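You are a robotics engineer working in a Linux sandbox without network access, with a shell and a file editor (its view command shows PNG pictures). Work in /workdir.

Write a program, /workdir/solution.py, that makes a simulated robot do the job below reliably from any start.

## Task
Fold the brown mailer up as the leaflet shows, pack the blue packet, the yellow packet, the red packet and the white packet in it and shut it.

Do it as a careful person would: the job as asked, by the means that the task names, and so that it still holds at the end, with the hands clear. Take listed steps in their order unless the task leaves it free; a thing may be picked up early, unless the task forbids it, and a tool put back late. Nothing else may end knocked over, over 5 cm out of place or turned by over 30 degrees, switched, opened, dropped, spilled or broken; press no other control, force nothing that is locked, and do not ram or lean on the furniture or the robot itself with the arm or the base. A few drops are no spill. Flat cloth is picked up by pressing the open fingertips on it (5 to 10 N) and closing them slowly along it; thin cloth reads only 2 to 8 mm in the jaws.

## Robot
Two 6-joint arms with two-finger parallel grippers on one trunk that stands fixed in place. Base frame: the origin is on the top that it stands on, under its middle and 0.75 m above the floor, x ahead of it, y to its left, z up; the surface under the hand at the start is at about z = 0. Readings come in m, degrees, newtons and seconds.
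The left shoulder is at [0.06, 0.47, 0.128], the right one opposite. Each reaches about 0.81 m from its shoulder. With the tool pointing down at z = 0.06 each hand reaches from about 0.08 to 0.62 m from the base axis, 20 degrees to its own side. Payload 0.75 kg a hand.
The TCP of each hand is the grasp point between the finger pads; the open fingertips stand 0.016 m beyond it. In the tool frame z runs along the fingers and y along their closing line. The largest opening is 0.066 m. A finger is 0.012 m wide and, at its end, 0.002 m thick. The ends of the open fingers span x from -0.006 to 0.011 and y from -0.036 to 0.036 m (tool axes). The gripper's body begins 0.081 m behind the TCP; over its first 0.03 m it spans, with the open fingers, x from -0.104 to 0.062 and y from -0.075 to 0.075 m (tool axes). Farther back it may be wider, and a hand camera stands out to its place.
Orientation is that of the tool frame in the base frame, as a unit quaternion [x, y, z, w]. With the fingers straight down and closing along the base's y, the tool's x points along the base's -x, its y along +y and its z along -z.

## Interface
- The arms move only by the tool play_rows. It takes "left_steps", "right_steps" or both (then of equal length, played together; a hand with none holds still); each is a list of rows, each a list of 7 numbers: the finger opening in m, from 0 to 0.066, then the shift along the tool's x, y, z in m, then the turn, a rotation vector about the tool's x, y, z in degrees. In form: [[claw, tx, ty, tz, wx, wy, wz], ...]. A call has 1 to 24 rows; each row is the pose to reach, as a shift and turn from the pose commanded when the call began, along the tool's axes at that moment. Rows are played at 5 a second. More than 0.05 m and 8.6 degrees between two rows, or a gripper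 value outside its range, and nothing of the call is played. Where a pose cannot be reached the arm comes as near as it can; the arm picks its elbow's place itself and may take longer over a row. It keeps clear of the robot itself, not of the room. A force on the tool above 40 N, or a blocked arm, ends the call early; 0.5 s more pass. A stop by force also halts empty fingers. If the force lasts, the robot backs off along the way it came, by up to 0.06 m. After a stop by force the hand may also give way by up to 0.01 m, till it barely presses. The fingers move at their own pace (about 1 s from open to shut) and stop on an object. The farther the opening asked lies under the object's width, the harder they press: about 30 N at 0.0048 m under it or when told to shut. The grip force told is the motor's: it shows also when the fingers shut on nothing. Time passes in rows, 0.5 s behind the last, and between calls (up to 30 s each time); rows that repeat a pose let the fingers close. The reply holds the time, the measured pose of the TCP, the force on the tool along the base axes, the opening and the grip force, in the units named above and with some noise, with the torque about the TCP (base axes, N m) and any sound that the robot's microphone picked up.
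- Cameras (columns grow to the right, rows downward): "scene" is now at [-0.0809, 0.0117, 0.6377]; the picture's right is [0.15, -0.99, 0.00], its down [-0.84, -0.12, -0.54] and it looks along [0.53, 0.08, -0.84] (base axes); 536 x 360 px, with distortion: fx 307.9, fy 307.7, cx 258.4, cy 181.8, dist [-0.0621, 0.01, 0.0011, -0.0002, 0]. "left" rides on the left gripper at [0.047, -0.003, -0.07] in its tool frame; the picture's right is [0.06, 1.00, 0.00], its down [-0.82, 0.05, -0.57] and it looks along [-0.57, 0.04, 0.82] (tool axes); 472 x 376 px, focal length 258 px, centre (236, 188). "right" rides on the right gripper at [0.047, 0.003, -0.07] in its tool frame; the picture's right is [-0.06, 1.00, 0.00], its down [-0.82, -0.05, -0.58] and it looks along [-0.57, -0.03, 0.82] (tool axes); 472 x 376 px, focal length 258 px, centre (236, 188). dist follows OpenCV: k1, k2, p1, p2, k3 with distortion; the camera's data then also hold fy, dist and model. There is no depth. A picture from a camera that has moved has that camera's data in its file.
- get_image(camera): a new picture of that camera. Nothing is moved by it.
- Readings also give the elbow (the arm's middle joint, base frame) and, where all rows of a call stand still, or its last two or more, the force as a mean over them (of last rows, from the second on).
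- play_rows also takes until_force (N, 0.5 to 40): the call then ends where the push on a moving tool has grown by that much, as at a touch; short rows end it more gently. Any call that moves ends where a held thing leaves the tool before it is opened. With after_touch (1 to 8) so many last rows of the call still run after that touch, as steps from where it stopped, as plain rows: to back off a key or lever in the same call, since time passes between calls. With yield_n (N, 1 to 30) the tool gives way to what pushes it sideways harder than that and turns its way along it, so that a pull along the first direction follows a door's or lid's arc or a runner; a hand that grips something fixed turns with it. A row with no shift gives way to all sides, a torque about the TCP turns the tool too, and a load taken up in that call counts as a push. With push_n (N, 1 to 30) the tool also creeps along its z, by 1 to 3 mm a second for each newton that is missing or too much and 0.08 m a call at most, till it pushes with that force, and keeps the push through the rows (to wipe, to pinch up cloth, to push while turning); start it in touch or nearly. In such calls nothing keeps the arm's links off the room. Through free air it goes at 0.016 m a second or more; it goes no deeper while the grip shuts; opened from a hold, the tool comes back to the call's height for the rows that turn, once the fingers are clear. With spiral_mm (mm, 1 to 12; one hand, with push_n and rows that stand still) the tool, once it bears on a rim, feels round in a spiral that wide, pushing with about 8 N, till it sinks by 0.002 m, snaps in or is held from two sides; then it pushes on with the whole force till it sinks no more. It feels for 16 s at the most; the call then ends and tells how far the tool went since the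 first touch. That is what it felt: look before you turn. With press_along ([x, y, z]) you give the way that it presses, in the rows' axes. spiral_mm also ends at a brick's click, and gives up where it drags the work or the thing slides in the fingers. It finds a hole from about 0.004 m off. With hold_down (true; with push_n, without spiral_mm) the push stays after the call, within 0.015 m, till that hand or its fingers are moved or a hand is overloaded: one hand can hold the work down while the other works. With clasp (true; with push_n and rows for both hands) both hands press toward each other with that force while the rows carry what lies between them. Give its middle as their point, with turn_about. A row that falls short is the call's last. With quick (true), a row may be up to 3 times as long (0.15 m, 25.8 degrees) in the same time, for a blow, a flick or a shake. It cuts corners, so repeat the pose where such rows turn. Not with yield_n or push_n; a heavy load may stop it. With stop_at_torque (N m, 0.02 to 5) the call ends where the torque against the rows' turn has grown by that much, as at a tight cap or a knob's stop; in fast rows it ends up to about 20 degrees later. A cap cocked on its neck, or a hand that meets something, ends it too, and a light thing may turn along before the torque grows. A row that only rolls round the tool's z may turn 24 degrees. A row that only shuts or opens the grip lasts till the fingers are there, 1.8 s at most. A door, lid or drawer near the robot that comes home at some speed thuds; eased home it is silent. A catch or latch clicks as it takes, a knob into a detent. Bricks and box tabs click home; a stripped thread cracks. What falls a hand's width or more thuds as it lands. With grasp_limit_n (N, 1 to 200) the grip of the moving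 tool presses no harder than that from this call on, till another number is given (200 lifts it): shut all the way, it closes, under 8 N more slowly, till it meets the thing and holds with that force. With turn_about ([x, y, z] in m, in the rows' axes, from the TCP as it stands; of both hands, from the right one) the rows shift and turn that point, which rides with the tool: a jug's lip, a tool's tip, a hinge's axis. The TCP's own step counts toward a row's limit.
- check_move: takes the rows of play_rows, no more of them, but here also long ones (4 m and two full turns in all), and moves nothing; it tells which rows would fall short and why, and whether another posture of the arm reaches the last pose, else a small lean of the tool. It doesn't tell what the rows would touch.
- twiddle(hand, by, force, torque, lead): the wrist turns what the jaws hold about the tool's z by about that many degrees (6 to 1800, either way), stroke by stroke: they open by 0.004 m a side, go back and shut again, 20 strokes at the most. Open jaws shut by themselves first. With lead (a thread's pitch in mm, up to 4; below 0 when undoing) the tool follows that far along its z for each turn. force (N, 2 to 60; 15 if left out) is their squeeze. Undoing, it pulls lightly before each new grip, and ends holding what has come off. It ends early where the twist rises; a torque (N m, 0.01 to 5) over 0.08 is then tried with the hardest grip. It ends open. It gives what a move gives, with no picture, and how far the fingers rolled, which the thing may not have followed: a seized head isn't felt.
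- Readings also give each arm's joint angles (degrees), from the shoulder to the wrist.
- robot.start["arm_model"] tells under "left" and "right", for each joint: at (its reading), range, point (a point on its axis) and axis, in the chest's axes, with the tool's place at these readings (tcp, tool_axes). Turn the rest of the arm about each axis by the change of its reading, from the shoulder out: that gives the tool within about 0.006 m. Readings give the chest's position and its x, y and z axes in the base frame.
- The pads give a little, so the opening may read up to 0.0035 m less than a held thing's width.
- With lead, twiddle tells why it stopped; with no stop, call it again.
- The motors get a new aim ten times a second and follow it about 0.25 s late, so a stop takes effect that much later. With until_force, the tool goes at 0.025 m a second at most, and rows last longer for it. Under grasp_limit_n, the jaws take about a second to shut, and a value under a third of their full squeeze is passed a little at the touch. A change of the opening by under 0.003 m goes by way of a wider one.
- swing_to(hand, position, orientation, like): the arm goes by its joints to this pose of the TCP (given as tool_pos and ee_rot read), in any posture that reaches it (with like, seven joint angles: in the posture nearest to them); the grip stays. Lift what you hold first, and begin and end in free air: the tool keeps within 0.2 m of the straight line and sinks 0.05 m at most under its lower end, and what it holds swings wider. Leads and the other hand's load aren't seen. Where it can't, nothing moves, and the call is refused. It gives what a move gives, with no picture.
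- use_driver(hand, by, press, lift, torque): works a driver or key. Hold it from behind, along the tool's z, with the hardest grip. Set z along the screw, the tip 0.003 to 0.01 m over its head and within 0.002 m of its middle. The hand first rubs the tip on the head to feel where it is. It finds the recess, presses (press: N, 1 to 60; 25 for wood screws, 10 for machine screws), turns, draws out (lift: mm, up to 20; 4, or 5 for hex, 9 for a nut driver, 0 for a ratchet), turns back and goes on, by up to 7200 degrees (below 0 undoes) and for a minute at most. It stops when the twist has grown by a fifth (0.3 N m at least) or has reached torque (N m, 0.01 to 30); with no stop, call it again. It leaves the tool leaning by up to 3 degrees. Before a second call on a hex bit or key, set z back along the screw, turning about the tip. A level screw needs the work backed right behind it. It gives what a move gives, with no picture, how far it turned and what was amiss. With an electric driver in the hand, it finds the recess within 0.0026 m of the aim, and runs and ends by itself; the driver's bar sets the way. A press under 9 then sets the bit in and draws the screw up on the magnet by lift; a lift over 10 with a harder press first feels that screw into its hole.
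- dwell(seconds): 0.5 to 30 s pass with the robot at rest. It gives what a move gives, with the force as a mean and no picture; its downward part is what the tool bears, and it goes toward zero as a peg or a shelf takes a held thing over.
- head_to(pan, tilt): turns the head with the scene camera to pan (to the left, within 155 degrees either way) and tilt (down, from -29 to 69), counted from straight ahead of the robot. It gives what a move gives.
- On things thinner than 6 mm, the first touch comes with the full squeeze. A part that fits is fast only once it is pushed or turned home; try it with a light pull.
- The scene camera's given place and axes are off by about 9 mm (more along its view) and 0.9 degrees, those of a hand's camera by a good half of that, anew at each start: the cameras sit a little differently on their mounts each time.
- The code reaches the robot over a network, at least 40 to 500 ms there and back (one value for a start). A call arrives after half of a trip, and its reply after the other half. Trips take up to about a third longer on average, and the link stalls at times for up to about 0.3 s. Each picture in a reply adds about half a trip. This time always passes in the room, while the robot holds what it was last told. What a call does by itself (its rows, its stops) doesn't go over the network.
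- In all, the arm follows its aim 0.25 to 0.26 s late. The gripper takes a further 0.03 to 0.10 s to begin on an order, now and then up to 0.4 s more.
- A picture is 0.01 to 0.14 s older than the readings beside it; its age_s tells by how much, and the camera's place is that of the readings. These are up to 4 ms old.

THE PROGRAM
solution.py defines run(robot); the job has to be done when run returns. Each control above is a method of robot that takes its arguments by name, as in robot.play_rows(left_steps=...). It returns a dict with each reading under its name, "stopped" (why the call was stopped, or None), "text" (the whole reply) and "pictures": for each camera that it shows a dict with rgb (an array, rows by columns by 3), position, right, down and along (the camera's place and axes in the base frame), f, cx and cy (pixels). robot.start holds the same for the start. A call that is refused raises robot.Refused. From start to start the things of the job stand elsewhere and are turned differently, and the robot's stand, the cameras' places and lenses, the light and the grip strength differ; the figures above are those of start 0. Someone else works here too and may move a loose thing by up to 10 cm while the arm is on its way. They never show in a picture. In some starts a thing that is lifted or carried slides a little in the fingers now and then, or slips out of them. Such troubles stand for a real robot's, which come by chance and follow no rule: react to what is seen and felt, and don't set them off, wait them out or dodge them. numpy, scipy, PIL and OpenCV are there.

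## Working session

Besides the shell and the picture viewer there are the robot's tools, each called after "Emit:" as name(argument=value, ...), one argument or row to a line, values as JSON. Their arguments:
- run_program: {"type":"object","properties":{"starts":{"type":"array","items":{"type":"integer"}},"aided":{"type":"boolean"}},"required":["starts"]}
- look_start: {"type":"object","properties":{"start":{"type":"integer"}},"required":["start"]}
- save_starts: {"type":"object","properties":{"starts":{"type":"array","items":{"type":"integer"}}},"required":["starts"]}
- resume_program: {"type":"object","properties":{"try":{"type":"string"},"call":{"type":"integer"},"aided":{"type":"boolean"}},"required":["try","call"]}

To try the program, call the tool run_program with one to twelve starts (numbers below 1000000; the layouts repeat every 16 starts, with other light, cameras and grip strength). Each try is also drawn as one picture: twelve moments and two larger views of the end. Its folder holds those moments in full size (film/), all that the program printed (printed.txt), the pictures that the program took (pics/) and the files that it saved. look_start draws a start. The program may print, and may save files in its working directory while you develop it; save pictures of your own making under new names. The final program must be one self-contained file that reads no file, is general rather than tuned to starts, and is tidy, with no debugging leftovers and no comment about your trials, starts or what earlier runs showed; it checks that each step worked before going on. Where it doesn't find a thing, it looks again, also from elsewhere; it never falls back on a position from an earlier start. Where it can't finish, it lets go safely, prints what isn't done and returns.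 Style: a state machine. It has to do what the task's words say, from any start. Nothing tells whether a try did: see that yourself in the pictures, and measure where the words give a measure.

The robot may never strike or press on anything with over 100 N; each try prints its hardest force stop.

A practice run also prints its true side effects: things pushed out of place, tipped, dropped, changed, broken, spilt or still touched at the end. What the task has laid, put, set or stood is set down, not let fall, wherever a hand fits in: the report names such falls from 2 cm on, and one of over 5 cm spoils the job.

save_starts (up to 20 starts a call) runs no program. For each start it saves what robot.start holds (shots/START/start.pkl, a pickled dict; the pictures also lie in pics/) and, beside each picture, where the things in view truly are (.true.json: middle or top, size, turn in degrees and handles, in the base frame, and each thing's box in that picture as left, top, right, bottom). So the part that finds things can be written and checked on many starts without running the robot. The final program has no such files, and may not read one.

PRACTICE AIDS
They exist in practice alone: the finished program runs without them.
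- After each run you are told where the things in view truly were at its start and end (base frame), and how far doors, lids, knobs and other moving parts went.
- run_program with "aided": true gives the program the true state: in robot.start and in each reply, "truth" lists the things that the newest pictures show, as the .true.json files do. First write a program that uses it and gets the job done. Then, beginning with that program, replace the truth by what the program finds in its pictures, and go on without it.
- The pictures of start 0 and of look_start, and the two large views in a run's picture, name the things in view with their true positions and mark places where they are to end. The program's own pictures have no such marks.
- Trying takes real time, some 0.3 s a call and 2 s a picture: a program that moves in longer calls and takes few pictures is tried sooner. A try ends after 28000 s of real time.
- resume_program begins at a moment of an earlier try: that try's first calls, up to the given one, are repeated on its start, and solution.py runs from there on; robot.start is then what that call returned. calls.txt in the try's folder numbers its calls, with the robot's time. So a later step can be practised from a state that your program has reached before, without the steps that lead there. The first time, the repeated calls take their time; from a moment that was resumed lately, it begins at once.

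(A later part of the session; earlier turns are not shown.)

```bash
cd /workdir && cat src/d_fold.py src/f_lid.py
```

```text
# ---------------------------------------------------------------- holding the mailer

SLOT, WALL_CREASE, EAR_CREASE, SIDE_CREASE, EAR = 101.8, 66.5, 104.7, 108.0, 62.8


class Grip:
    """A hand that holds the mailer; hold is its pose in the mailer's frame."""

    def __init__(self, rig, side, box, hold):
        self.rig, self.arm, self.side, self.box, self.hold = rig, hand_at(rig, side), side, box, hold

    def settle(self, box):
        """Notes where the mailer has come to lie in the hand."""
        self.hold, self.box = inv(box) @ self.box @ self.hold, box

    def bear(self, force):
        self.rig.move(self.arm, *map(self.lift, (7, 4, 2, 1)), Step(self.lift(0), None, -Z * force), speed=40)


class SlotGrip(Grip):
    """The left hand pinches the flat floor between two of its slots, which the fingertips' corners sink into."""

    def __init__(self, rig, box, side):
        arm, hold = rig.left, rot(Z, 90 - 90 * side) @ frame((SLOT, 0, CARD)) @ lean(0, 30) @ frame(-X * 8.4)
        hover(rig, arm, box @ hold, 62, 70)
        height = feel_down(rig, arm, box @ hold)
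        aim = frame((arm.goal[:3, 3] - arm.tip) * (1, 1, 0) + Z * height) @ box
        vigour = np.interp(arm.q[4], (10, 25), (0.5, 1))  # a straight wrist makes the force read high
        for u in (0, -2, 2, -4, 4, -6, 6):
            def fingers(shift, gap, z=0):
                return Step(aim @ frame((u + shift * vigour, 0, z)) @ hold, gap, (z == 0) * -7 * vigour * Z)

            rig.move(arm, raised(arm.goal, 4), fingers(0, 62, 5), WAIT, WAIT, fingers(0, 62, 1), fingers(0, 62),
                     fingers(2.5, 55), fingers(-2.5, 48), *[fingers(0, 38)] * 3, speed=30)
            if 40 < arm.width < 47:
                super().__init__(rig, -1, box, frame((u, 0, height)) @ hold)
                return
        raise Trouble('the fingertips missed the slots')

    def slide(self, goal):
        self.rig.move(self.arm, *[raised(blend(self.box, goal, t) @ self.hold, 2) for t in np.linspace(0, 1, 9)], speed=80, twist=3)
        self.box = goal

    def lift(self, height):
        return raised(self.box @ self.hold, height)

    def release(self):
        self.rig.move(self.arm, self.lift(0), Step(None, 54), WAIT, WAIT, self.lift(40))


class PanelGrip(Grip):
    """A hand grips a standing panel; edge is how far the card reaches out on that hand's side."""

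    def __init__(self, rig, side, box, hold, edge, gap, level, thickness):
        super().__init__(rig, side, box, hold)
        self.edge = side * edge * X
        travel(rig, self.arm, backed(box @ hold, 70), gap, level)
        rig.move(self.arm, box @ hold, Step(None, 0), WAIT, WAIT)
        require(0.3 * thickness < self.arm.width < thickness + 4, f'the {self.arm.hand} hand missed the card')

    def lift(self, height):
        """Tips the mailer over the edge on this hand's side, so that the other side rises."""
        return self.box @ frame(self.edge, Y * self.side * height / 6) @ frame(-self.edge) @ self.hold

    def carry(self, goal):
        self.rig.move(self.arm, raised(self.box @ self.hold, 12), raised(goal @ self.hold, 12), goal @ self.hold, speed=90, twist=3)
        self.box = goal

    def release(self):
        withdraw(self.rig, self.arm, 65, 40)
        retire(self.rig, self.box, self.side)


def hold_flap(rig, box, hinge):
    return PanelGrip(rig, -1, box, hinge @ rot(X, -90) @ tool(-1, (35, 0, 163), 180, 35, 180), 240, OPEN, 280, CARD)


def hold_side(rig, box, side):
    return PanelGrip(rig, side, box, tool(side, (EAR_CREASE, -18 + 10 * side, 34), 90, 15, -90), 110, 36, 110, 3 * CARD)


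def hold_floor(rig, box, side, u=55, v=-6):
    press(rig, hand_at(rig, side), box @ tool(side, (u, v, CARD), 180, 25, -90), 110)


def leave_floor(rig, box, side):
    withdraw(rig, hand_at(rig, side), 130)
    retire(rig, box, side)


# ---------------------------------------------------------------- the front and back walls

def crease_moment(angle, length):
    """N mm that a fresh crease puts up against being folded that far."""
    return 0.0167 * length * (min(angle, 15.5 + 0.447 * angle) + 9.7)


def wall_frame(end, angle):
    return frame((0, end * WALL_CREASE, CARD / 2), Z * (90 - 90 * end)) @ rot(X, angle)


def ear_grip(box, end, angle, reach=12, load=1.0, down=0):
    """Holding the right ear of a wall that stands at the angle, from the right and above."""
    skew = np.interp(angle, (0, 45, 90, 145), (0, 27, 33 - 5 * end, 25))
    bend = np.interp(angle, (0, 45, 90, 145), (55 - 5 * end, 38 - 7 * end, 0, -37))
    back, lever = np.array([end * cos(bend) * cos(skew), sin(skew), sin(bend) * cos(skew)]), 38
    across = unit(np.cross(back, Y))
    turn = np.eye(4)
    turn[:3, :3] = np.column_stack([np.cross(back, across), across, -back])
    wall = box @ wall_frame(end, angle)
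    return Step(wall @ grip((end * EAR_CREASE, lever, 0) + reach * unit(back * (1, 0, 1)), turn), None,
                wall[:3, 2] * load * crease_moment(angle, 208) / lever - down * (wall[:3, 1] if angle > 90 else Z))


def get_under_ear(rig, lifter, end, height):
    """Slips one right finger under a wall's right ear while the other hand lifts the blank a little."""
    def scoop(reach):
        return lifter.box @ grip((EAR_CREASE + reach, end * (WALL_CREASE + 34), 4 + height / 8),
                                 lean(180, 35 + 5 * end, 90 * end), -end * OPEN / 2)

    hover(rig, rig.right, scoop(EAR + 10), OPEN, 60)
    rig.play({lifter.arm: [lifter.lift(height)], rig.right: [scoop(EAR + 10)]}, speed=30)
    rig.move(rig.right, scoop(EAR - 14))


def reach_ear(rig, box, end, angle):
    """Comes up to the right ear of a wall that stands off the table already."""
    travel(rig, rig.right, ear_grip(box, end, angle, 100).pose, 26, 100)


def grasp_ear(rig, box, end, angle=0, reach=40):
    rig.move(rig.right, ear_grip(box, end, angle, reach).pose, Step(None, 14), ear_grip(box, end, angle).pose,
             Step(None, 0), WAIT, WAIT, speed=60)
    require(0.8 < rig.right.width < 6, 'the right hand missed the ear')


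def roll_wall(rig, box, end, start, stop, **effort):
    angles = np.linspace(start, stop, int(abs(stop - start) / 12) + 2)
    rig.move(rig.right, *[ear_grip(box, end, a, **effort) for a in angles], twist=5)


def let_ear_go(rig, box, end):
    roll_wall(rig, box, end, 140, 76, load=0)
    withdraw(rig, rig.right, 75, 24)
    retire(rig, box, 1)


# ---------------------------------------------------------------- the ears and side walls

# Ear angle; the fingertips' distance from the ear's crease and from the floor; azimuth, tilt and housing.
EAR_SWEEP = {1: np.array([(-34, 48, 26, 186, 56, 204), (10, 48, 16, 186, 56, 198), (60, 45, 16, 183, 54, 200),
                          (100, 43, 19, 160, 24, 239), (170, 43, 18, 102, 23, 241)]),
             -1: np.array([(-38, 48, 28, 182, 47, 180), (10, 48, 17, 194, 47, 180), (60, 45, 17, 196, 47, 180),
                           (100, 44, 18, 199, 33, 180), (170, 44, 16, 200, 26, 180)])}


def fold_ear(rig, box, side, end, wall):
    """Sweeps the ear almost flat against its wall with the shut fingers; it springs back to square."""
    def stylus(angle):
        radius, height, *turn = (np.interp(angle, EAR_SWEEP[end][:, 0], values) for values in EAR_SWEEP[end].T[1:])
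        reach = (EAR_CREASE, height, 0) + at(rot(Y, -angle), (radius, 0, -6))
        return box @ tool(side, at(wall_frame(1, wall), reach) * (1, end, 1), *turn)

    arm = hand_at(rig, side)
    start = stylus(EAR_SWEEP[end][0, 0])
    travel(rig, arm, backed(start, 90) if end > 0 else raised(start, 75), SHUT, 100)
    rig.move(arm, start, *[stylus(a) for a in np.linspace(0, 174, 12)])
    rig.move(arm, *[stylus(a) for a in (150, 125, 100, 85)], raised(stylus(80), 80))


def view_side(rig, box, side, height):
    """A picture of one side of the mailer from close by."""
    arm = hand_at(rig, side)
    travel(rig, arm, box @ tool(side, (160 + height / 3, 10, height), 195, 15, 195), OPEN, 100)
    return rig.look(arm.hand)


def side_scoop(box, side, u, z, tilt):
    return box @ tool(side, (u, -4, z), 180, tilt, 90, -OPEN / 2)


def get_under_side(rig, lifter, side):
    arm = hand_at(rig, side)
    outside, under = (side_scoop(lifter.box, side, u, 8, 38) for u in (252, 222))
    hover(rig, arm, outside, OPEN, 110)
    rig.play({lifter.arm: [lifter.lift(27)], arm: [outside]}, speed=30)
    rig.move(arm, under)


def raise_side(rig, box, side):
    """Lifts the whole side past upright with the finger that is under it; it sinks back half way."""
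    def stylus(angle):
        u, _, z = at(frame((SIDE_CREASE, 0, CARD / 2), -Y * angle), (114, 0, -8))
        return side_scoop(box, side, u, z, 38 - angle / 11)

    arm = hand_at(rig, side)
    rig.move(arm, *[stylus(a) for a in np.linspace(12, 98, 8)])
    rig.move(arm, *[stylus(a) for a in (80, 60, 38)], side_scoop(box, side, 225, 100, 25))
    travel(rig, arm, REST[arm.hand])


def ear_rods(box, end, wall, height=0, force=0, roll=0):
    """The left fingers laid across the top of one left ear, or of both (end 0), while the walls stand at that angle.
    A roll brings more of the force onto the back ear."""
    _, v, z = at(wall_frame(1, wall), (0, 53, 50))
    middle = 2 + (end * v if end else np.interp(wall, (72, 86), (2, 0)))
    pose = box @ tool(-1, (EAR_CREASE + 2, middle, z + height), 180, 62, 180) @ frame((-11, 0, 16), -Z * roll)
    return Step(pose, SHUT if end else min(2 * v - 6, OPEN), -Z * force)


class EarPress:
    """The left hand pushes the left ears down, which draws the front and back walls upright, and keeps them so."""

    def __init__(self, rig, mailer):
        self.rig, self.mailer, self.box = rig, mailer, mailer.box
        self.wall, self.roll, self.lead = 86, 0, 0  # the front wall is pushed farther than the back wall by the lead
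        box, arm = self.box, rig.left
        hover(rig, arm, ear_rods(box, -1, 65, 5).pose, SHUT, 100)
        for end in (-1, 1):
            rig.move(arm, *[ear_rods(box, end, *p) for p in ((65, 10), (65, 0), (75, 0), (85, 0), (78, 15))], speed=70)
        rig.move(arm, ear_rods(box, 0, 72, 12), WAIT, WAIT, *[ear_rods(box, 0, a, 0, 9) for a in (72, 72, 72, 76, 80, 84)], speed=40)
        for least in (84.5, 84.5, 84.5, 84, 82):
            self.bear()
            mailer.look({'back': 85, 'front': 85})
            lagging, self.front = mailer.angles['back'] < least, mailer.front_wall()
            if not lagging and self.front > least + 1:
                return
            self.wall += 2 * lagging
            self.roll += 6.5 * (lagging and self.front > 88)
            self.lead += np.clip(88 - 2 * lagging - self.front, 0, 4)
        raise Trouble('the front and back walls did not come upright')

    def bear(self, force=9):
        rods = ear_rods(self.box @ frame(0.4 * self.lead * Y), 0, self.wall + self.lead / 2, self.roll / 3, force, self.roll - self.lead)
        self.rig.move(self.rig.left, rods, rods, speed=30)

    def ease_front(self):
        """Sets the front wall just short of upright. Steeper, it is in the inner wall's way; flatter, its ear is."""
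        slack = np.clip(self.front - 86, 0, 5)
        self.lead -= slack
        self.bear(9 - 0.4 * slack)
        for _ in range(3):
            front = self.mailer.front_wall()
            if front > 84:
                return
            self.lead += min(87 - front, 5)
            self.bear()

    def release(self):
        self.rig.move(self.rig.left, raised(self.rig.left.goal, 40))
        retire(self.rig, self.box, -1)


def square_ears(rig, box):
    """Nudges the left ears back in, so that they do not stand over the outer wall."""
    outside, inside = (box @ tool(-1, (u, 0, 28), 180, 30, 180) for u in (150, 97))
    hover(rig, rig.left, outside, 40, 110)
    rig.move(rig.left, outside, inside, WAIT, outside)


# The tip of the inner finger, the hand's tilt and its opening: to stand a side up, to curl it, and to close it.
# A fresh side is pinched low and rising, to lift its tabs over the floor; one that has sprung open is pinched high.
Roll = namedtuple('Roll', 'stand curl pinch')
FIRST_ROLL = Roll([(215, 65, 22, SHUT), (200, 65, 22, SHUT), (165, 97, 22, 20), (115, 105, 22, 40), (90, 86, 25, 40), (85, 71, 25, 35)],
                  [(85, 60, 20, 35), (87, 50, 10, 31), (86, 38, 0, 31), (84, 12, 0, 31)],
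                  [(94, 9, 0, 21), (100, 11, 0, 9), (103, 15, 0, 3), (103, 19, 0, 3)])
SECOND_ROLL = Roll([(135, 72, 30, OPEN), (100, 72, 30, OPEN), (75, 83, 30, OPEN), (56, 81, 30, OPEN)],
                   [(84, 63, 30, 31), (89, 57, 22, 23), (95, 53, 10, 16)],
                   [(100, 51, 0, 9), (103, 51, 0, 3), (103, 52, 0, 3)])


def astride_side(box, side, u, z, tilt, gap, force=0):
    return Step(box @ tool(side, (u, -4, z), 180, tilt, -90, -gap / 2), gap, -Z * force)


def stand_side(rig, box, side, roll):
    """Stands the outer wall up, with the inner one over the ears."""
    arm = hand_at(rig, side)
    path = [astride_side(box, side, *p) for p in roll.stand]
    travel(rig, arm, backed(path[0].pose, 50), path[0].gap, 110)
    rig.move(arm, *path, speed=80, twist=4)


def pinch_side(rig, box, side, roll):
    """Pinches the inner wall against the outer one, then strokes it down with a light grip, so that its tabs go into the slots."""
    def fingers(z, gap, force=0):
        return astride_side(box, side, EAR_CREASE - gap / 2, z, 0, gap, force)

    arm, level = hand_at(rig, side), roll.pinch[-1][1] - 4
    rig.move(arm, *[astride_side(box, side, *p) for p in roll.curl], speed=40, twist=4)
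    for _ in range(5):
        if arm.width > 10:
            rig.move(arm, *[astride_side(box, side, *p) for p in roll.pinch], WAIT, speed=25, twist=4)
    require(arm.width <= 10, 'the inner wall does not close')
    rig.move(arm, fingers(level, 3), *[fingers(level, 3, 18)] * 2, speed=25)
    rig.move(arm, *[fingers(level, 3, 18)] * 4, *[fingers(13, 3, 18)] * 4, speed=5, squeeze=12)
    rig.move(arm, fingers(12, 3), fingers(12, 9), fingers(12, 15), fingers(14, 26), fingers(45, OPEN), fingers(100, OPEN), squeeze=12)


def seat_side(rig, box, side, slant=0):
    """Presses the inner edge of the rolled wall's top, so that its tabs sink fully into the floor.
    A slant to the front keeps the gripper's body off a folded tuck flap."""
    arm = hand_at(rig, side)
    for u in (102, 99):
        pose = box @ frame((0, -36 - slant / 3, 66), X * slant) @ tool(side, (u, 12, 0), 180, 0, 180)
        hover(rig, arm, pose, 24, 80)
        rig.move(arm, pose, *[Step(pose, None, -20 * Z)] * 3, raised(pose, 20), speed=40)


# ---------------------------------------------------------------- the lid

WALL, LID, WING_CREASE = 62.9, 129.6, 96.8


def lid_frame(wall, lid):
    """At the lid's hinge: y runs along the lid and z out of its inner face."""
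    return wall_frame(1, wall) @ frame(Y * WALL, X * lid)


def fold_wing(rig, box, side, hinge):
    """Sweeps the wing round with one finger and pinches it against the lid, so that it stays square."""
    def fingers(u, ahead, gap, push=0 * Z):
        lid = box @ hinge
        return Step(lid @ rot(X, -90) @ tool(side, (u, gap / 2 - ahead, 64), 180, 70, 180), gap, lid[:3, :3] @ (push * (side, 1, 1)))

    def sweep(angle, load=1):
        u, _, ahead = at(rot(Y, -angle), (np.interp(angle, (50, 140), (47, 40)), 0, -3))
        ahead += load * np.interp(angle, (0, 15, 70, 120), (8, 15, 12, 2))
        push = load * np.interp(angle, (60, 120, 160), (2.2, 3, 0)) * rot(Y, -angle)[:3, 2]
        return fingers(WING_CREASE + u, ahead, ahead + np.interp(angle, (60, 110, 180), (9, 3, -1)), push)

    arm = hand_at(rig, side)
    travel(rig, arm, fingers(185, -18, 14).pose, 14, 120)
    rig.move(arm, fingers(143, -18, 14), *[sweep(a) for a in np.linspace(0, 45, 4)], speed=80)
    rig.move(arm, *[sweep(a) for a in np.linspace(60, 120, 5)], speed=80)
    rig.move(arm, *[sweep(a) for a in np.linspace(130, 180, 6)], WAIT, speed=60)
    rig.move(arm, *[sweep(a, 0) for a in np.linspace(165, 85, 6)], fingers(165, 40, 48))


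def crease_flap(rig, box, hinge, start):
    """Takes the tuck flap in the left hand and bends it forward."""
    def hold(angle):
        return box @ hinge @ rot(X, -angle / 30) @ frame(Y * LID, X * (angle - 90)) @ tool(-1, (30, 0, 14), 180, 35, 180)

    arm = rig.left
    travel(rig, arm, backed(hold(start), 85), 50, 280)
    rig.move(arm, hold(start), Step(None, 0), WAIT, WAIT)
    require(0.8 < arm.width < 6, 'the left hand missed the tuck flap')
    rig.move(arm, *[hold(a) for a in np.linspace(start + 10, 120, 12)], twist=5)
    rig.move(arm, *[hold(a) for a in (100, 80, 60)])
    withdraw(rig, arm, 80, 30)


def back_stop(box, wall, off=0, force=0):
    """The right fingertips behind the back wall, so that the mailer cannot slide away."""
    return Step(box @ tool(1, at(wall_frame(1, wall), (52, 42, -4 - off)), 212, 54, 184), SHUT, -force * box[:3, 1])


def back_up(rig, box, wall):
    away = back_stop(box, wall, 7).pose
    travel(rig, rig.right, frame(100 * box[:3, 0] + 50 * Z) @ away, SHUT, 100)
    rig.move(rig.right, away)
    rig.move(rig.right, back_stop(box, wall), speed=40)


# The lid's and the flap's angle, and how far the hand that leads them leans forward.
TUCK = np.array([(2, 80, 16), (14, 90, 22), (26, 96, 27), (38, 102, 30), (50, 107, 34), (60, 109, 40), (72, 106, 48)])


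def tuck_flap(rig, box, wall, lid, flap):
    """One finger bends the flap and leads it into the box; the other keeps the lid from staying behind."""
    def upright(lid):
        return np.interp(lid, (2, 26), (wall, 90))

    def fingers(lid, flap, tilt, off=0, force=3):
        F = lid_frame(upright(lid), lid) @ frame(Y * LID, X * flap)
        pose = frame(at(F, (0, 35 + lid / 18, -2.5 - off)), X * tilt) @ tool(-1, (0, 22, 0), 180, 20, 180)
        return Step(box @ pose, 44, force * (box @ F)[:3, 2])

    arm = rig.left
    first = [np.interp(lid, TUCK[:, 0], column) for column in TUCK.T]
    travel(rig, arm, fingers(lid, flap, first[2] - 6, 45).pose, 44, 260)
    rig.move(arm, fingers(lid, flap, first[2] - 6, 0, 0))
    for stage in [first, *TUCK[TUCK[:, 0] > first[0]]]:
        stop = back_stop(box, upright(stage[0]), force=np.interp(stage[0], (26, 50), (0, 1.5)))
        rig.play({arm: [fingers(*stage)], rig.right: [stop]}, speed=60)


def press_lid(rig, box):
    """Takes the leading finger off the flap and pushes the lid home with the one that lies on it."""
    def finger(lid, tilt, gap, force=2):
        pose = frame(at(lid_frame(90, lid), (0, 104, -2)), X * tilt) @ tool(-1, (0, -gap / 2, 0), 180, 20, 180)
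        return Step(box @ pose, gap, -Z * force)

    rig.move(rig.left, finger(74, 34, 44), finger(76, 20, 44), finger(79, 15, OPEN), speed=50, twist=4)
    rig.move(rig.left, finger(84, 15, OPEN), finger(90, 15, OPEN), finger(91, 15, OPEN, 6), WAIT, speed=25)
    rig.move(rig.left, raised(rig.left.goal, 70))
```

```bash
cd /workdir && grep -n -i -E "open\(|pickle|truth|debug|trial|start [0-9]|TODO|imwrite|\.save|import " solution.py; grep -n "print(" solution.py; sed -n 1,40p solution.py
```

```text
7:import itertools
8:import re
9:from collections import Counter, namedtuple
10:from contextlib import suppress
12:import cv2
13:import numpy as np
14:from scipy.optimize import least_squares
15:from scipy.spatial.transform import Rotation
1593:def footprint(places, margin):
1624:                print(f'{step}: {trouble}')
1628:                    print(f'Not done: "{step}" and the steps after it. Packed: {", ".join(self.packed) or "nothing"}.')
1630:        print('The mailer is folded, packed and shut.')
1795:            self.clear(footprint(sweep, 50), footprint(sweep, 62) | grown(WORK_AREA, 12) & (GROUND[..., 1] > 20))
1807:        self.clear(WORK_AREA, footprint([place], 62) | grown(WORK_AREA, 12) & (GROUND[..., 1] > 20))
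"""Folds the brown mailer as its leaflet shows, packs the four packets in it and shuts it.

The arms and cameras are first calibrated on the flat blank. From then on a jointed model of the mailer is fitted to the
pictures, and every move is laid out in that model's frame. The state machine, class Job, is at the end of the file.
"""

import itertools
import re
from collections import Counter, namedtuple
from contextlib import suppress

import cv2
import numpy as np
from scipy.optimize import least_squares
from scipy.spatial.transform import Rotation

# ---------------------------------------------------------------- geometry
# Lengths are in mm and angles in degrees; a frame is a 4 x 4 matrix.

HANDS = ('left', 'right')
X, Y, Z = np.eye(3)


def sin(a):
    return np.sin(np.radians(a))


def cos(a):
    return np.cos(np.radians(a))


def heading(v):
    return float(np.degrees(np.arctan2(v[1], v[0])))


def wrap(a, period=360):
    return (a + period / 2) % period - period / 2


def unit(v):
```

Emit:
run_program(
  starts=[140012,140061,140110,140159,140204,140253,140302,140351,140394,140437,140482,140534],
)

```text
start 140012: the program ran to its end; ended at 1273 s after 570 calls; force stops 1, the hardest at 46 N; side effects: none; picture: runs/116_start140012/film.png
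truly, at the start (base frame, m): brown mailer middle [0.095, 0.289, 0.002], turned -89.0 degrees; blue packet middle [0.264, -0.009, 0.008], turned 107.0 degrees; brown mailer inside top [0.099, 0.289, 0.003], turned -89.0 degrees; yellow packet middle [0.076, -0.089, 0.008], turned 78.0 degrees; red packet middle [0.592, 0.239, 0.008], turned 103.0 degrees; white packet middle [0.323, 0.087, 0.008], turned 14.0 degrees; brown mailer right lid wing middle [0.294, 0.174, 0.002], turned to 0.0 degrees (shut 90.0, open 0.0); brown mailer right back ear middle [0.195, 0.157, 0.002], turned to 0.0 degrees (shut 90.0, open 0.0); leaflet middle [0.533, -0.094, 0.133], turned -87.0 degrees; brown mailer right inner wall middle [0.1, 0.08, 0.002], turned to 0.0 degrees (shut 90.0, open 0.0); brown mailer right wall top middle [0.1, 0.115, 0.002], turned to 0.0 degrees (shut 90.0, open 0.0); brown mailer left lid wing middle [0.288, 0.415, 0.002], turned to 0.0 degrees (shut 90.0, open 0.0); teal dryer arm middle [0.475, 0.548, 0.008], turned -173.0 degrees; brown mailer right outer wall middle [0.099, 0.149, 0.002], turned to 0.0 degrees (shut 90.0, open 0.0); wide steel spring middle [0.2, -0.235, 0.01], turned -70.0 degrees; brown mailer left back ear middle [0.188, 0.427, 0.002], turned to 0.0 degrees (shut 90.0, open 0.0)
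truly, at the end (base frame, m): white neck cover middle [0.275, -0.26, 0.007], turned -78.0 degrees; wide steel spring middle [0.2, -0.235, 0.01], turned -70.0 degrees; black grip pad middle [0.195, -0.305, 0.004], turned -105.0 degrees; large grey hook middle [0.301, -0.376, 0.005], turned -10.0 degrees; brown mailer right wall top middle [0.235, -0.02, 0.064], turned to 93.7 degrees (shut 90.0, open 0.0); white hanger lever middle [0.094, -0.216, 0.004], turned -85.0 degrees; brown mailer left wall top middle [0.246, 0.19, 0.065], turned to 89.3 degrees (shut 90.0, open 0.0); blue hanger jaw middle [0.074, -0.293, 0.012], turned -96.0 degrees; brown mailer right outer wall middle [0.235, -0.023, 0.033], turned to 89.6 degrees (shut 90.0, open 0.0); teal dryer arm middle [0.475, 0.548, 0.008], turned -173.0 degrees; brown mailer right inner wall middle [0.236, -0.016, 0.033], turned to 85.6 degrees (shut 90.0, open 0.0); brown mailer left outer wall middle [0.247, 0.194, 0.033], turned to 89.6 degrees (shut 90.0, open 0.0); brown mailer left inner wall middle [0.246, 0.186, 0.034], turned to 90.0 degrees (shut 90.0, open 0.0); brown mailer left lid wing middle [0.245, 0.182, 0.039], turned to 89.6 degrees (shut 90.0, open 0.0); leaflet middle [0.533, -0.094, 0.133], turned -87.0 degrees; grey end stop middle [0.02, -0.39, 0.007], turned -100.0 degrees
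truly, parts that move: brown mailer right lid wing turns from 90 (shut) to 0 (open) degrees: 0 at the start, 0 to 172 on the way, 90.6 at the end; brown mailer right back ear turns from 90 (shut) to 0 (open) degrees: 0 at the start, -34.1 to 165.6 on the way, 89.6 at the end; brown mailer right inner wall turns from 90 (shut) to 0 (open) degrees: 0 at the start, 0 to 109.6 on the way, 85.6 at the end; brown mailer right wall top turns from 90 (shut) to 0 (open) degrees: 0 at the start, 0 to 98.1 on the way, 93.7 at the end; brown mailer left lid wing turns from 90 (shut) to 0 (open) degrees: 0 at the start, 0 to 172 on the way, 89.6 at the end; brown mailer right outer wall turns from 90 (shut) to 0 (open) degrees: 0 at the start, 0 to 90.4 on the way, 89.6 at the end; brown mailer left back ear turns from 90 (shut) to 0 (open) degrees: 0 at the start, -1.1 to 169.4 on the way, 89.6 at the end; brown mailer lid turns from 90 (shut) to 0 (open) degrees: -0 at the start, -2.7 to 90.8 on the way, 90.8 at the end
spread blank: stopped in row 8 (left hand): the force on the tool passed its limit at 46 N (the readings are from after the stop); the commanded pose is now the measured one
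The mailer is folded, packed and shut.

start 140061: the program ran to its end; ended at 1426 s after 584 calls; force stops 0; side effects: none; picture: runs/116_start140061/film.png
truly, at the start (base frame, m): brown mailer middle [0.215, 0.248, 0.002], turned -67.0 degrees; blue packet middle [0.568, 0.38, 0.008], turned -21.0 degrees; brown mailer inside top [0.218, 0.25, 0.003], turned -67.0 degrees; yellow packet middle [0.104, -0.054, 0.008], turned -47.0 degrees; red packet middle [0.304, -0.067, 0.008], turned 98.0 degrees; white packet middle [0.545, 0.187, 0.008], turned 44.0 degrees; leaflet middle [0.494, -0.56, 0.133], turned -90.0 degrees; large grey hook middle [0.301, -0.376, 0.005], turned -10.0 degrees; brown mailer left lid wing middle [0.347, 0.437, 0.002], turned to 0.0 degrees (shut 90.0, open 0.0); brown mailer left back ear middle [0.25, 0.41, 0.002], turned to 0.0 degrees (shut 90.0, open 0.0); brown mailer lid middle [0.393, 0.325, 0.002], turned to 0.0 degrees (shut 90.0, open 0.0); brown mailer back wall middle [0.305, 0.287, 0.002], turned to -0.0 degrees (shut 90.0, open 0.0); white neck cover middle [0.275, -0.26, 0.007], turned -78.0 degrees; brown mailer tuck flap middle [0.478, 0.362, 0.002], turned to -0.0 degrees (shut 90.0, open 0.0); teal dryer arm middle [0.475, 0.548, 0.008], turned -173.0 degrees; brown mailer left outer wall middle [0.159, 0.377, 0.002], turned to 0.0 degrees (shut 90.0, open 0.0)
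truly, at the end (base frame, m): white neck cover middle [0.275, -0.26, 0.007], turned -78.0 degrees; wide steel spring middle [0.2, -0.235, 0.01], turned -70.0 degrees; black grip pad middle [0.195, -0.305, 0.004], turned -105.0 degrees; large grey hook middle [0.301, -0.376, 0.005], turned -10.0 degrees; brown mailer right wall top middle [0.235, -0.019, 0.064], turned to 93.6 degrees (shut 90.0, open 0.0); white hanger lever middle [0.094, -0.216, 0.004], turned -85.0 degrees; brown mailer left wall top middle [0.237, 0.191, 0.064], turned to 93.2 degrees (shut 90.0, open 0.0); blue hanger jaw middle [0.074, -0.293, 0.012], turned -96.0 degrees; brown mailer right outer wall middle [0.235, -0.023, 0.033], turned to 89.6 degrees (shut 90.0, open 0.0); teal dryer arm middle [0.475, 0.548, 0.008], turned -173.0 degrees; brown mailer right inner wall middle [0.235, -0.015, 0.033], turned to 85.7 degrees (shut 90.0, open 0.0); brown mailer left outer wall middle [0.237, 0.194, 0.033], turned to 89.6 degrees (shut 90.0, open 0.0); brown mailer left inner wall middle [0.237, 0.187, 0.033], turned to 86.2 degrees (shut 90.0, open 0.0); brown mailer left lid wing middle [0.236, 0.182, 0.039], turned to 92.3 degrees (shut 90.0, open 0.0); leaflet middle [0.522, -0.085, 0.133], turned -90.0 degrees; grey end stop middle [0.02, -0.39, 0.007], turned -100.0 degrees
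truly, parts that move: brown mailer left lid wing turns from 90 (shut) to 0 (open) degrees: 0 at the start, 0 to 172 on the way, 92.3 at the end; brown mailer left back ear turns from 90 (shut) to 0 (open) degrees: 0 at the start, -1.1 to 172 on the way, 89.6 at the end; brown mailer lid turns from 90 (shut) to 0 (open) degrees: 0 at the start, -2.8 to 90.8 on the way, 90.8 at the end; brown mailer back wall turns from 90 (shut) to 0 (open) degrees: -0 at the start, -0.5 to 140.5 on the way, 91.2 at the end; brown mailer tuck flap turns from 90 (shut) to 0 (open) degrees: -0 at the start, -1.8 to 118.9 on the way, 88.7 at the end; brown mailer left outer wall turns from 90 (shut) to 0 (open) degrees: 0 at the start, -0.1 to 90.4 on the way, 89.6 at the end; brown mailer left wall top turns from 90 (shut) to 0 (open) degrees: 0 at the start, 0 to 98.1 on the way, 93.2 at the end; brown mailer left inner wall turns from 90 (shut) to 0 (open) degrees: 0 at the start, 0 to 109.2 on the way, 86.2 at the end
clear work area: stopped in row 8 (left hand): the held thing left the tool; the commanded pose is now the measured one
The mailer is folded, packed and shut.

start 140110: the program ran to its end; ended at 1316 s after 531 calls; force stops 0; side effects: none; picture: runs/116_start140110/film.png
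truly, at the start (base frame, m): brown mailer middle [0.135, 0.217, 0.002], turned -68.0 degrees; blue packet middle [0.526, 0.361, 0.008], turned -106.0 degrees; brown mailer inside top [0.138, 0.219, 0.003], turned -68.0 degrees; yellow packet middle [0.21, -0.091, 0.008], turned 56.0 degrees; red packet middle [0.335, -0.028, 0.008], turned 59.0 degrees; white packet middle [0.572, 0.233, 0.008], turned -93.0 degrees; leaflet middle [0.494, -0.56, 0.133], turned -90.0 degrees; large grey hook middle [0.301, -0.376, 0.005], turned -10.0 degrees; white neck cover middle [0.275, -0.26, 0.007], turned -78.0 degrees; black grip pad middle [0.195, -0.305, 0.004], turned -105.0 degrees; white hanger frame middle [0.157, -0.56, 0.01], turned -90.0 degrees; brown mailer left lid wing middle [0.27, 0.403, 0.002], turned to 0.0 degrees (shut 90.0, open 0.0); brown mailer tuck flap middle [0.4, 0.327, 0.002], turned to -0.0 degrees (shut 90.0, open 0.0); brown mailer lid middle [0.314, 0.291, 0.002], turned to -0.0 degrees (shut 90.0, open 0.0); teal dryer arm middle [0.475, 0.548, 0.008], turned -173.0 degrees; wide steel spring middle [0.2, -0.235, 0.01], turned -70.0 degrees
truly, at the end (base frame, m): white neck cover middle [0.275, -0.26, 0.007], turned -78.0 degrees; wide steel spring middle [0.2, -0.235, 0.01], turned -70.0 degrees; black grip pad middle [0.195, -0.305, 0.004], turned -105.0 degrees; large grey hook middle [0.301, -0.376, 0.005], turned -10.0 degrees; white hanger lever middle [0.094, -0.216, 0.004], turned -85.0 degrees; brown mailer right wall top middle [0.227, -0.021, 0.064], turned to 93.7 degrees (shut 90.0, open 0.0); blue hanger jaw middle [0.074, -0.293, 0.012], turned -96.0 degrees; brown mailer left wall top middle [0.236, 0.189, 0.064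], turned to 91.1 degrees (shut 90.0, open 0.0); teal dryer arm middle [0.475, 0.548, 0.008], turned -173.0 degrees; brown mailer right outer wall middle [0.227, -0.024, 0.033], turned to 89.6 degrees (shut 90.0, open 0.0); brown mailer right inner wall middle [0.227, -0.017, 0.033], turned to 85.6 degrees (shut 90.0, open 0.0); brown mailer left outer wall middle [0.236, 0.193, 0.033], turned to 89.6 degrees (shut 90.0, open 0.0); brown mailer left inner wall middle [0.235, 0.186, 0.033], turned to 88.3 degrees (shut 90.0, open 0.0); brown mailer left lid wing middle [0.235, 0.181, 0.039], turned to 89.9 degrees (shut 90.0, open 0.0); leaflet middle [0.525, -0.062, 0.133], turned -84.0 degrees; grey end stop middle [0.02, -0.39, 0.007], turned -100.0 degrees
truly, parts that move: brown mailer left lid wing turns from 90 (shut) to 0 (open) degrees: 0 at the start, 0 to 172 on the way, 89.9 at the end; brown mailer tuck flap turns from 90 (shut) to 0 (open) degrees: -0 at the start, -1.6 to 118.8 on the way, 88.7 at the end; brown mailer lid turns from 90 (shut) to 0 (open) degrees: -0 at the start, -3.1 to 90.8 on the way, 90.8 at the end; brown mailer left back ear turns from 90 (shut) to 0 (open) degrees: 0 at the start, -1.1 to 171.8 on the way, 89.6 at the end; brown mailer back wall turns from 90 (shut) to 0 (open) degrees: -0 at the start, -0.5 to 140.7 on the way, 91.2 at the end; brown mailer left outer wall turns from 90 (shut) to 0 (open) degrees: 0 at the start, 0 to 90.4 on the way, 89.6 at the end; brown mailer right lid wing turns from 90 (shut) to 0 (open) degrees: 0 at the start, 0 to 172 on the way, 92.9 at the end; brown mailer right back ear turns from 90 (shut) to 0 (open) degrees: 0 at the start, -33.4 to 166.6 on the way, 89.6 at the end
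pack: the yellow packet was not gripped
The mailer is folded, packed and shut.

start 140159: the program ran to its end; ended at 931 s after 459 calls; force stops 0; side effects: none; picture: runs/116_start140159/film.png
truly, at the start (base frame, m): brown mailer middle [0.113, 0.271, 0.002], turned -114.0 degrees; blue packet middle [0.507, 0.444, 0.008], turned 68.0 degrees; brown mailer inside top [0.117, 0.269, 0.003], turned -114.0 degrees; yellow packet middle [0.285, -0.062, 0.008], turned 77.0 degrees; red packet middle [0.463, 0.311, 0.008], turned 150.0 degrees; white packet middle [0.357, 0.074, 0.011], turned -104.0 degrees; leaflet middle [0.494, -0.51, 0.133], turned -90.0 degrees; large grey hook middle [0.301, -0.326, 0.005], turned -10.0 degrees; white hanger frame middle [0.157, -0.51, 0.01], turned -90.0 degrees; white neck cover middle [0.275, -0.21, 0.007], turned -78.0 degrees; brown mailer left back ear middle [0.257, 0.354, 0.002], turned to 0.0 degrees (shut 90.0, open 0.0); brown mailer left lid wing middle [0.342, 0.3, 0.002], turned to 0.0 degrees (shut 90.0, open 0.0); black grip pad middle [0.195, -0.255, 0.004], turned -105.0 degrees; brown mailer left inner wall middle [0.2, 0.462, 0.002], turned to 0.0 degrees (shut 90.0, open 0.0); brown mailer left wall top middle [0.186, 0.43, 0.002], turned to 0.0 degrees (shut 90.0, open 0.0); brown mailer left outer wall middle [0.171, 0.399, 0.002], turned to 0.0 degrees (shut 90.0, open 0.0)
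truly, at the end (base frame, m): brown mailer middle [0.238, 0.079, 0.002], turned -91.0 degrees; blue packet middle [0.271, 0.037, 0.011], turned -91.0 degrees; brown mailer inside top [0.242, 0.079, 0.003], turned -91.0 degrees; yellow packet middle [0.282, 0.514, 0.008], turned -150.0 degrees; red packet middle [0.435, 0.466, 0.008], turned 180.0 degrees; white packet middle [0.393, 0.548, 0.008], turned 13.0 degrees; white neck cover middle [0.275, -0.21, 0.007], turned -78.0 degrees; wide steel spring middle [0.2, -0.185, 0.01], turned -70.0 degrees; black grip pad middle [0.195, -0.255, 0.004], turned -105.0 degrees; brown mailer right lid wing middle [0.311, -0.044, 0.131], turned to 0.0 degrees (shut 90.0, open 0.0); large grey hook middle [0.301, -0.326, 0.005], turned -10.0 degrees; brown mailer left lid wing middle [0.317, 0.197, 0.131], turned to 0.3 degrees (shut 90.0, open 0.0); brown mailer right wall top middle [0.235, -0.027, 0.065], turned to 89.9 degrees (shut 90.0, open 0.0); blue hanger jaw middle [0.074, -0.243, 0.012], turned -96.0 degrees; white hanger lever middle [0.094, -0.166, 0.004], turned -85.0 degrees; brown mailer right outer wall middle [0.235, -0.03, 0.033], turned to 89.5 degrees (shut 90.0, open 0.0)
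truly, parts that move: brown mailer left back ear turns from 90 (shut) to 0 (open) degrees: 0 at the start, -1.2 to 170.5 on the way, 89.5 at the end; brown mailer left lid wing turns from 90 (shut) to 0 (open) degrees: 0 at the start, 0 to 0.8 on the way, 0.3 at the end; brown mailer left inner wall turns from 90 (shut) to 0 (open) degrees: 0 at the start, 0 to 109.3 on the way, 87.6 at the end; brown mailer left wall top turns from 90 (shut) to 0 (open) degrees: 0 at the start, 0 to 97.9 on the way, 91.7 at the end; brown mailer left outer wall turns from 90 (shut) to 0 (open) degrees: 0 at the start, 0 to 90.4 on the way, 89.5 at the end; brown mailer back wall turns from 90 (shut) to 0 (open) degrees: -0 at the start, -0.6 to 140.3 on the way, 85.9 at the end; brown mailer lid turns from 90 (shut) to 0 (open) degrees: -0 at the start, -0.6 to 0.7 on the way, -0.4 at the end; brown mailer tuck flap turns from 90 (shut) to 0 (open) degrees: -0 at the start, -1.6 to 0.1 on the way, -0.7 at the end
pack: the yellow packet was not gripped
pack: a pose was out of reach
pack: a pose was out of reach
pack: a pose was out of reach
pack: a pose was out of reach
pack: a pose was out of reach
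Not done: "pack" and the steps after it. Packed: blue.

start 140204: the program ran to its end; ended at 1215 s after 549 calls; force stops 0; side effects: none; picture: runs/116_start140204/film.png
truly, at the start (base frame, m): brown mailer middle [0.095, 0.289, 0.002], turned -89.0 degrees; blue packet middle [0.264, -0.009, 0.008], turned 107.0 degrees; brown mailer inside top [0.099, 0.289, 0.003], turned -89.0 degrees; yellow packet middle [0.076, -0.089, 0.008], turned 78.0 degrees; red packet middle [0.592, 0.239, 0.008], turned 103.0 degrees; white packet middle [0.323, 0.087, 0.008], turned 14.0 degrees; leaflet middle [0.494, -0.56, 0.133], turned -90.0 degrees; large grey hook middle [0.301, -0.376, 0.005], turned -10.0 degrees; brown mailer left lid wing middle [0.288, 0.415, 0.002], turned to 0.0 degrees (shut 90.0, open 0.0); brown mailer tuck flap middle [0.382, 0.297, 0.002], turned to -0.0 degrees (shut 90.0, open 0.0); white neck cover middle [0.275, -0.26, 0.007], turned -78.0 degrees; brown mailer lid middle [0.29, 0.294, 0.002], turned to -0.0 degrees (shut 90.0, open 0.0); black grip pad middle [0.195, -0.305, 0.004], turned -105.0 degrees; white hanger frame middle [0.157, -0.56, 0.01], turned -90.0 degrees; brown mailer left back ear middle [0.188, 0.427, 0.002], turned to 0.0 degrees (shut 90.0, open 0.0); teal dryer arm middle [0.475, 0.548, 0.008], turned -173.0 degrees
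truly, at the end (base frame, m): white neck cover middle [0.275, -0.26, 0.007], turned -78.0 degrees; wide steel spring middle [0.2, -0.235, 0.01], turned -70.0 degrees; black grip pad middle [0.195, -0.305, 0.004], turned -105.0 degrees; large grey hook middle [0.301, -0.376, 0.005], turned -10.0 degrees; brown mailer right wall top middle [0.237, -0.017, 0.064], turned to 93.9 degrees (shut 90.0, open 0.0); white hanger lever middle [0.094, -0.216, 0.004], turned -85.0 degrees; brown mailer left wall top middle [0.244, 0.193, 0.064], turned to 92.3 degrees (shut 90.0, open 0.0); blue hanger jaw middle [0.074, -0.293, 0.012], turned -96.0 degrees; teal dryer arm middle [0.475, 0.548, 0.008], turned -173.0 degrees; brown mailer right outer wall middle [0.237, -0.021, 0.033], turned to 89.6 degrees (shut 90.0, open 0.0); brown mailer right inner wall middle [0.238, -0.013, 0.033], turned to 85.4 degrees (shut 90.0, open 0.0); brown mailer right lid wing middle [0.237, -0.009, 0.039], turned to 90.5 degrees (shut 90.0, open 0.0); brown mailer left outer wall middle [0.244, 0.196, 0.033], turned to 89.6 degrees (shut 90.0, open 0.0); brown mailer left inner wall middle [0.244, 0.189, 0.033], turned to 87.1 degrees (shut 90.0, open 0.0); brown mailer left lid wing middle [0.243, 0.185, 0.039], turned to 90.7 degrees (shut 90.0, open 0.0); leaflet middle [0.533, -0.094, 0.133], turned -87.0 degrees
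truly, parts that move: brown mailer left lid wing turns from 90 (shut) to 0 (open) degrees: 0 at the start, 0 to 172 on the way, 90.7 at the end; brown mailer tuck flap turns from 90 (shut) to 0 (open) degrees: -0 at the start, -1.8 to 117.6 on the way, 88.7 at the end; brown mailer lid turns from 90 (shut) to 0 (open) degrees: -0 at the start, -3.2 to 90.8 on the way, 90.8 at the end; brown mailer left back ear turns from 90 (shut) to 0 (open) degrees: 0 at the start, -1.2 to 172 on the way, 89.6 at the end; brown mailer back wall turns from 90 (shut) to 0 (open) degrees: -0 at the start, -0.6 to 140.6 on the way, 91.2 at the end; brown mailer left outer wall turns from 90 (shut) to 0 (open) degrees: 0 at the start, 0 to 90.4 on the way, 89.6 at the end; brown mailer right lid wing turns from 90 (shut) to 0 (open) degrees: 0 at the start, 0 to 172 on the way, 90.5 at the end; brown mailer right back ear turns from 90 (shut) to 0 (open) degrees: 0 at the start, -34.1 to 167 on the way, 89.6 at the end
The mailer is folded, packed and shut.

start 140253: the program ran to its end; ended at 1141 s after 541 calls; force stops 0; side effects: none; picture: runs/116_start140253/film.png
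truly, at the start (base frame, m): brown mailer middle [0.215, 0.248, 0.002], turned -67.0 degrees; blue packet middle [0.568, 0.38, 0.008], turned -21.0 degrees; brown mailer inside top [0.219, 0.25, 0.003], turned -67.0 degrees; yellow packet middle [0.104, -0.054, 0.008], turned -47.0 degrees; red packet middle [0.304, -0.067, 0.008], turned 98.0 degrees; white packet middle [0.545, 0.187, 0.008], turned 44.0 degrees; brown mailer right inner wall middle [0.298, 0.056, 0.002], turned to 0.0 degrees (shut 90.0, open 0.0); brown mailer right wall top middle [0.284, 0.088, 0.002], turned to 0.0 degrees (shut 90.0, open 0.0); brown mailer right outer wall middle [0.27, 0.12, 0.002], turned to 0.0 degrees (shut 90.0, open 0.0); brown mailer right front ear middle [0.18, 0.086, 0.002], turned to -0.0 degrees (shut 90.0, open 0.0); brown mailer right back ear middle [0.357, 0.163, 0.002], turned to 0.0 degrees (shut 90.0, open 0.0); leaflet middle [0.522, -0.085, 0.133], turned -90.0 degrees; brown mailer right lid wing middle [0.443, 0.215, 0.002], turned to 0.0 degrees (shut 90.0, open 0.0); wide steel spring middle [0.2, -0.235, 0.01], turned -70.0 degrees; brown mailer front wall middle [0.125, 0.209, 0.002], turned to 0.0 degrees (shut 90.0, open 0.0); brown mailer left back ear middle [0.25, 0.41, 0.002], turned to 0.0 degrees (shut 90.0, open 0.0)
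truly, at the end (base frame, m): white neck cover middle [0.275, -0.26, 0.007], turned -78.0 degrees; wide steel spring middle [0.2, -0.235, 0.01], turned -70.0 degrees; black grip pad middle [0.195, -0.305, 0.004], turned -105.0 degrees; large grey hook middle [0.301, -0.376, 0.005], turned -10.0 degrees; white hanger lever middle [0.094, -0.216, 0.004], turned -85.0 degrees; brown mailer right wall top middle [0.228, -0.015, 0.064], turned to 93.4 degrees (shut 90.0, open 0.0); brown mailer left wall top middle [0.244, 0.195, 0.065], turned to 89.0 degrees (shut 90.0, open 0.0); blue hanger jaw middle [0.074, -0.293, 0.012], turned -96.0 degrees; brown mailer right outer wall middle [0.227, -0.018, 0.033], turned to 89.6 degrees (shut 90.0, open 0.0); brown mailer left outer wall middle [0.244, 0.198, 0.033], turned to 89.6 degrees (shut 90.0, open 0.0); teal dryer arm middle [0.475, 0.548, 0.008], turned -173.0 degrees; brown mailer right inner wall middle [0.228, -0.011, 0.033], turned to 86.0 degrees (shut 90.0, open 0.0); brown mailer right lid wing middle [0.228, -0.007, 0.039], turned to 90.2 degrees (shut 90.0, open 0.0); brown mailer left inner wall middle [0.244, 0.191, 0.034], turned to 90.3 degrees (shut 90.0, open 0.0); brown mailer left lid wing middle [0.243, 0.186, 0.039], turned to 91.7 degrees (shut 90.0, open 0.0); leaflet middle [0.522, -0.085, 0.133], turned -90.0 degrees
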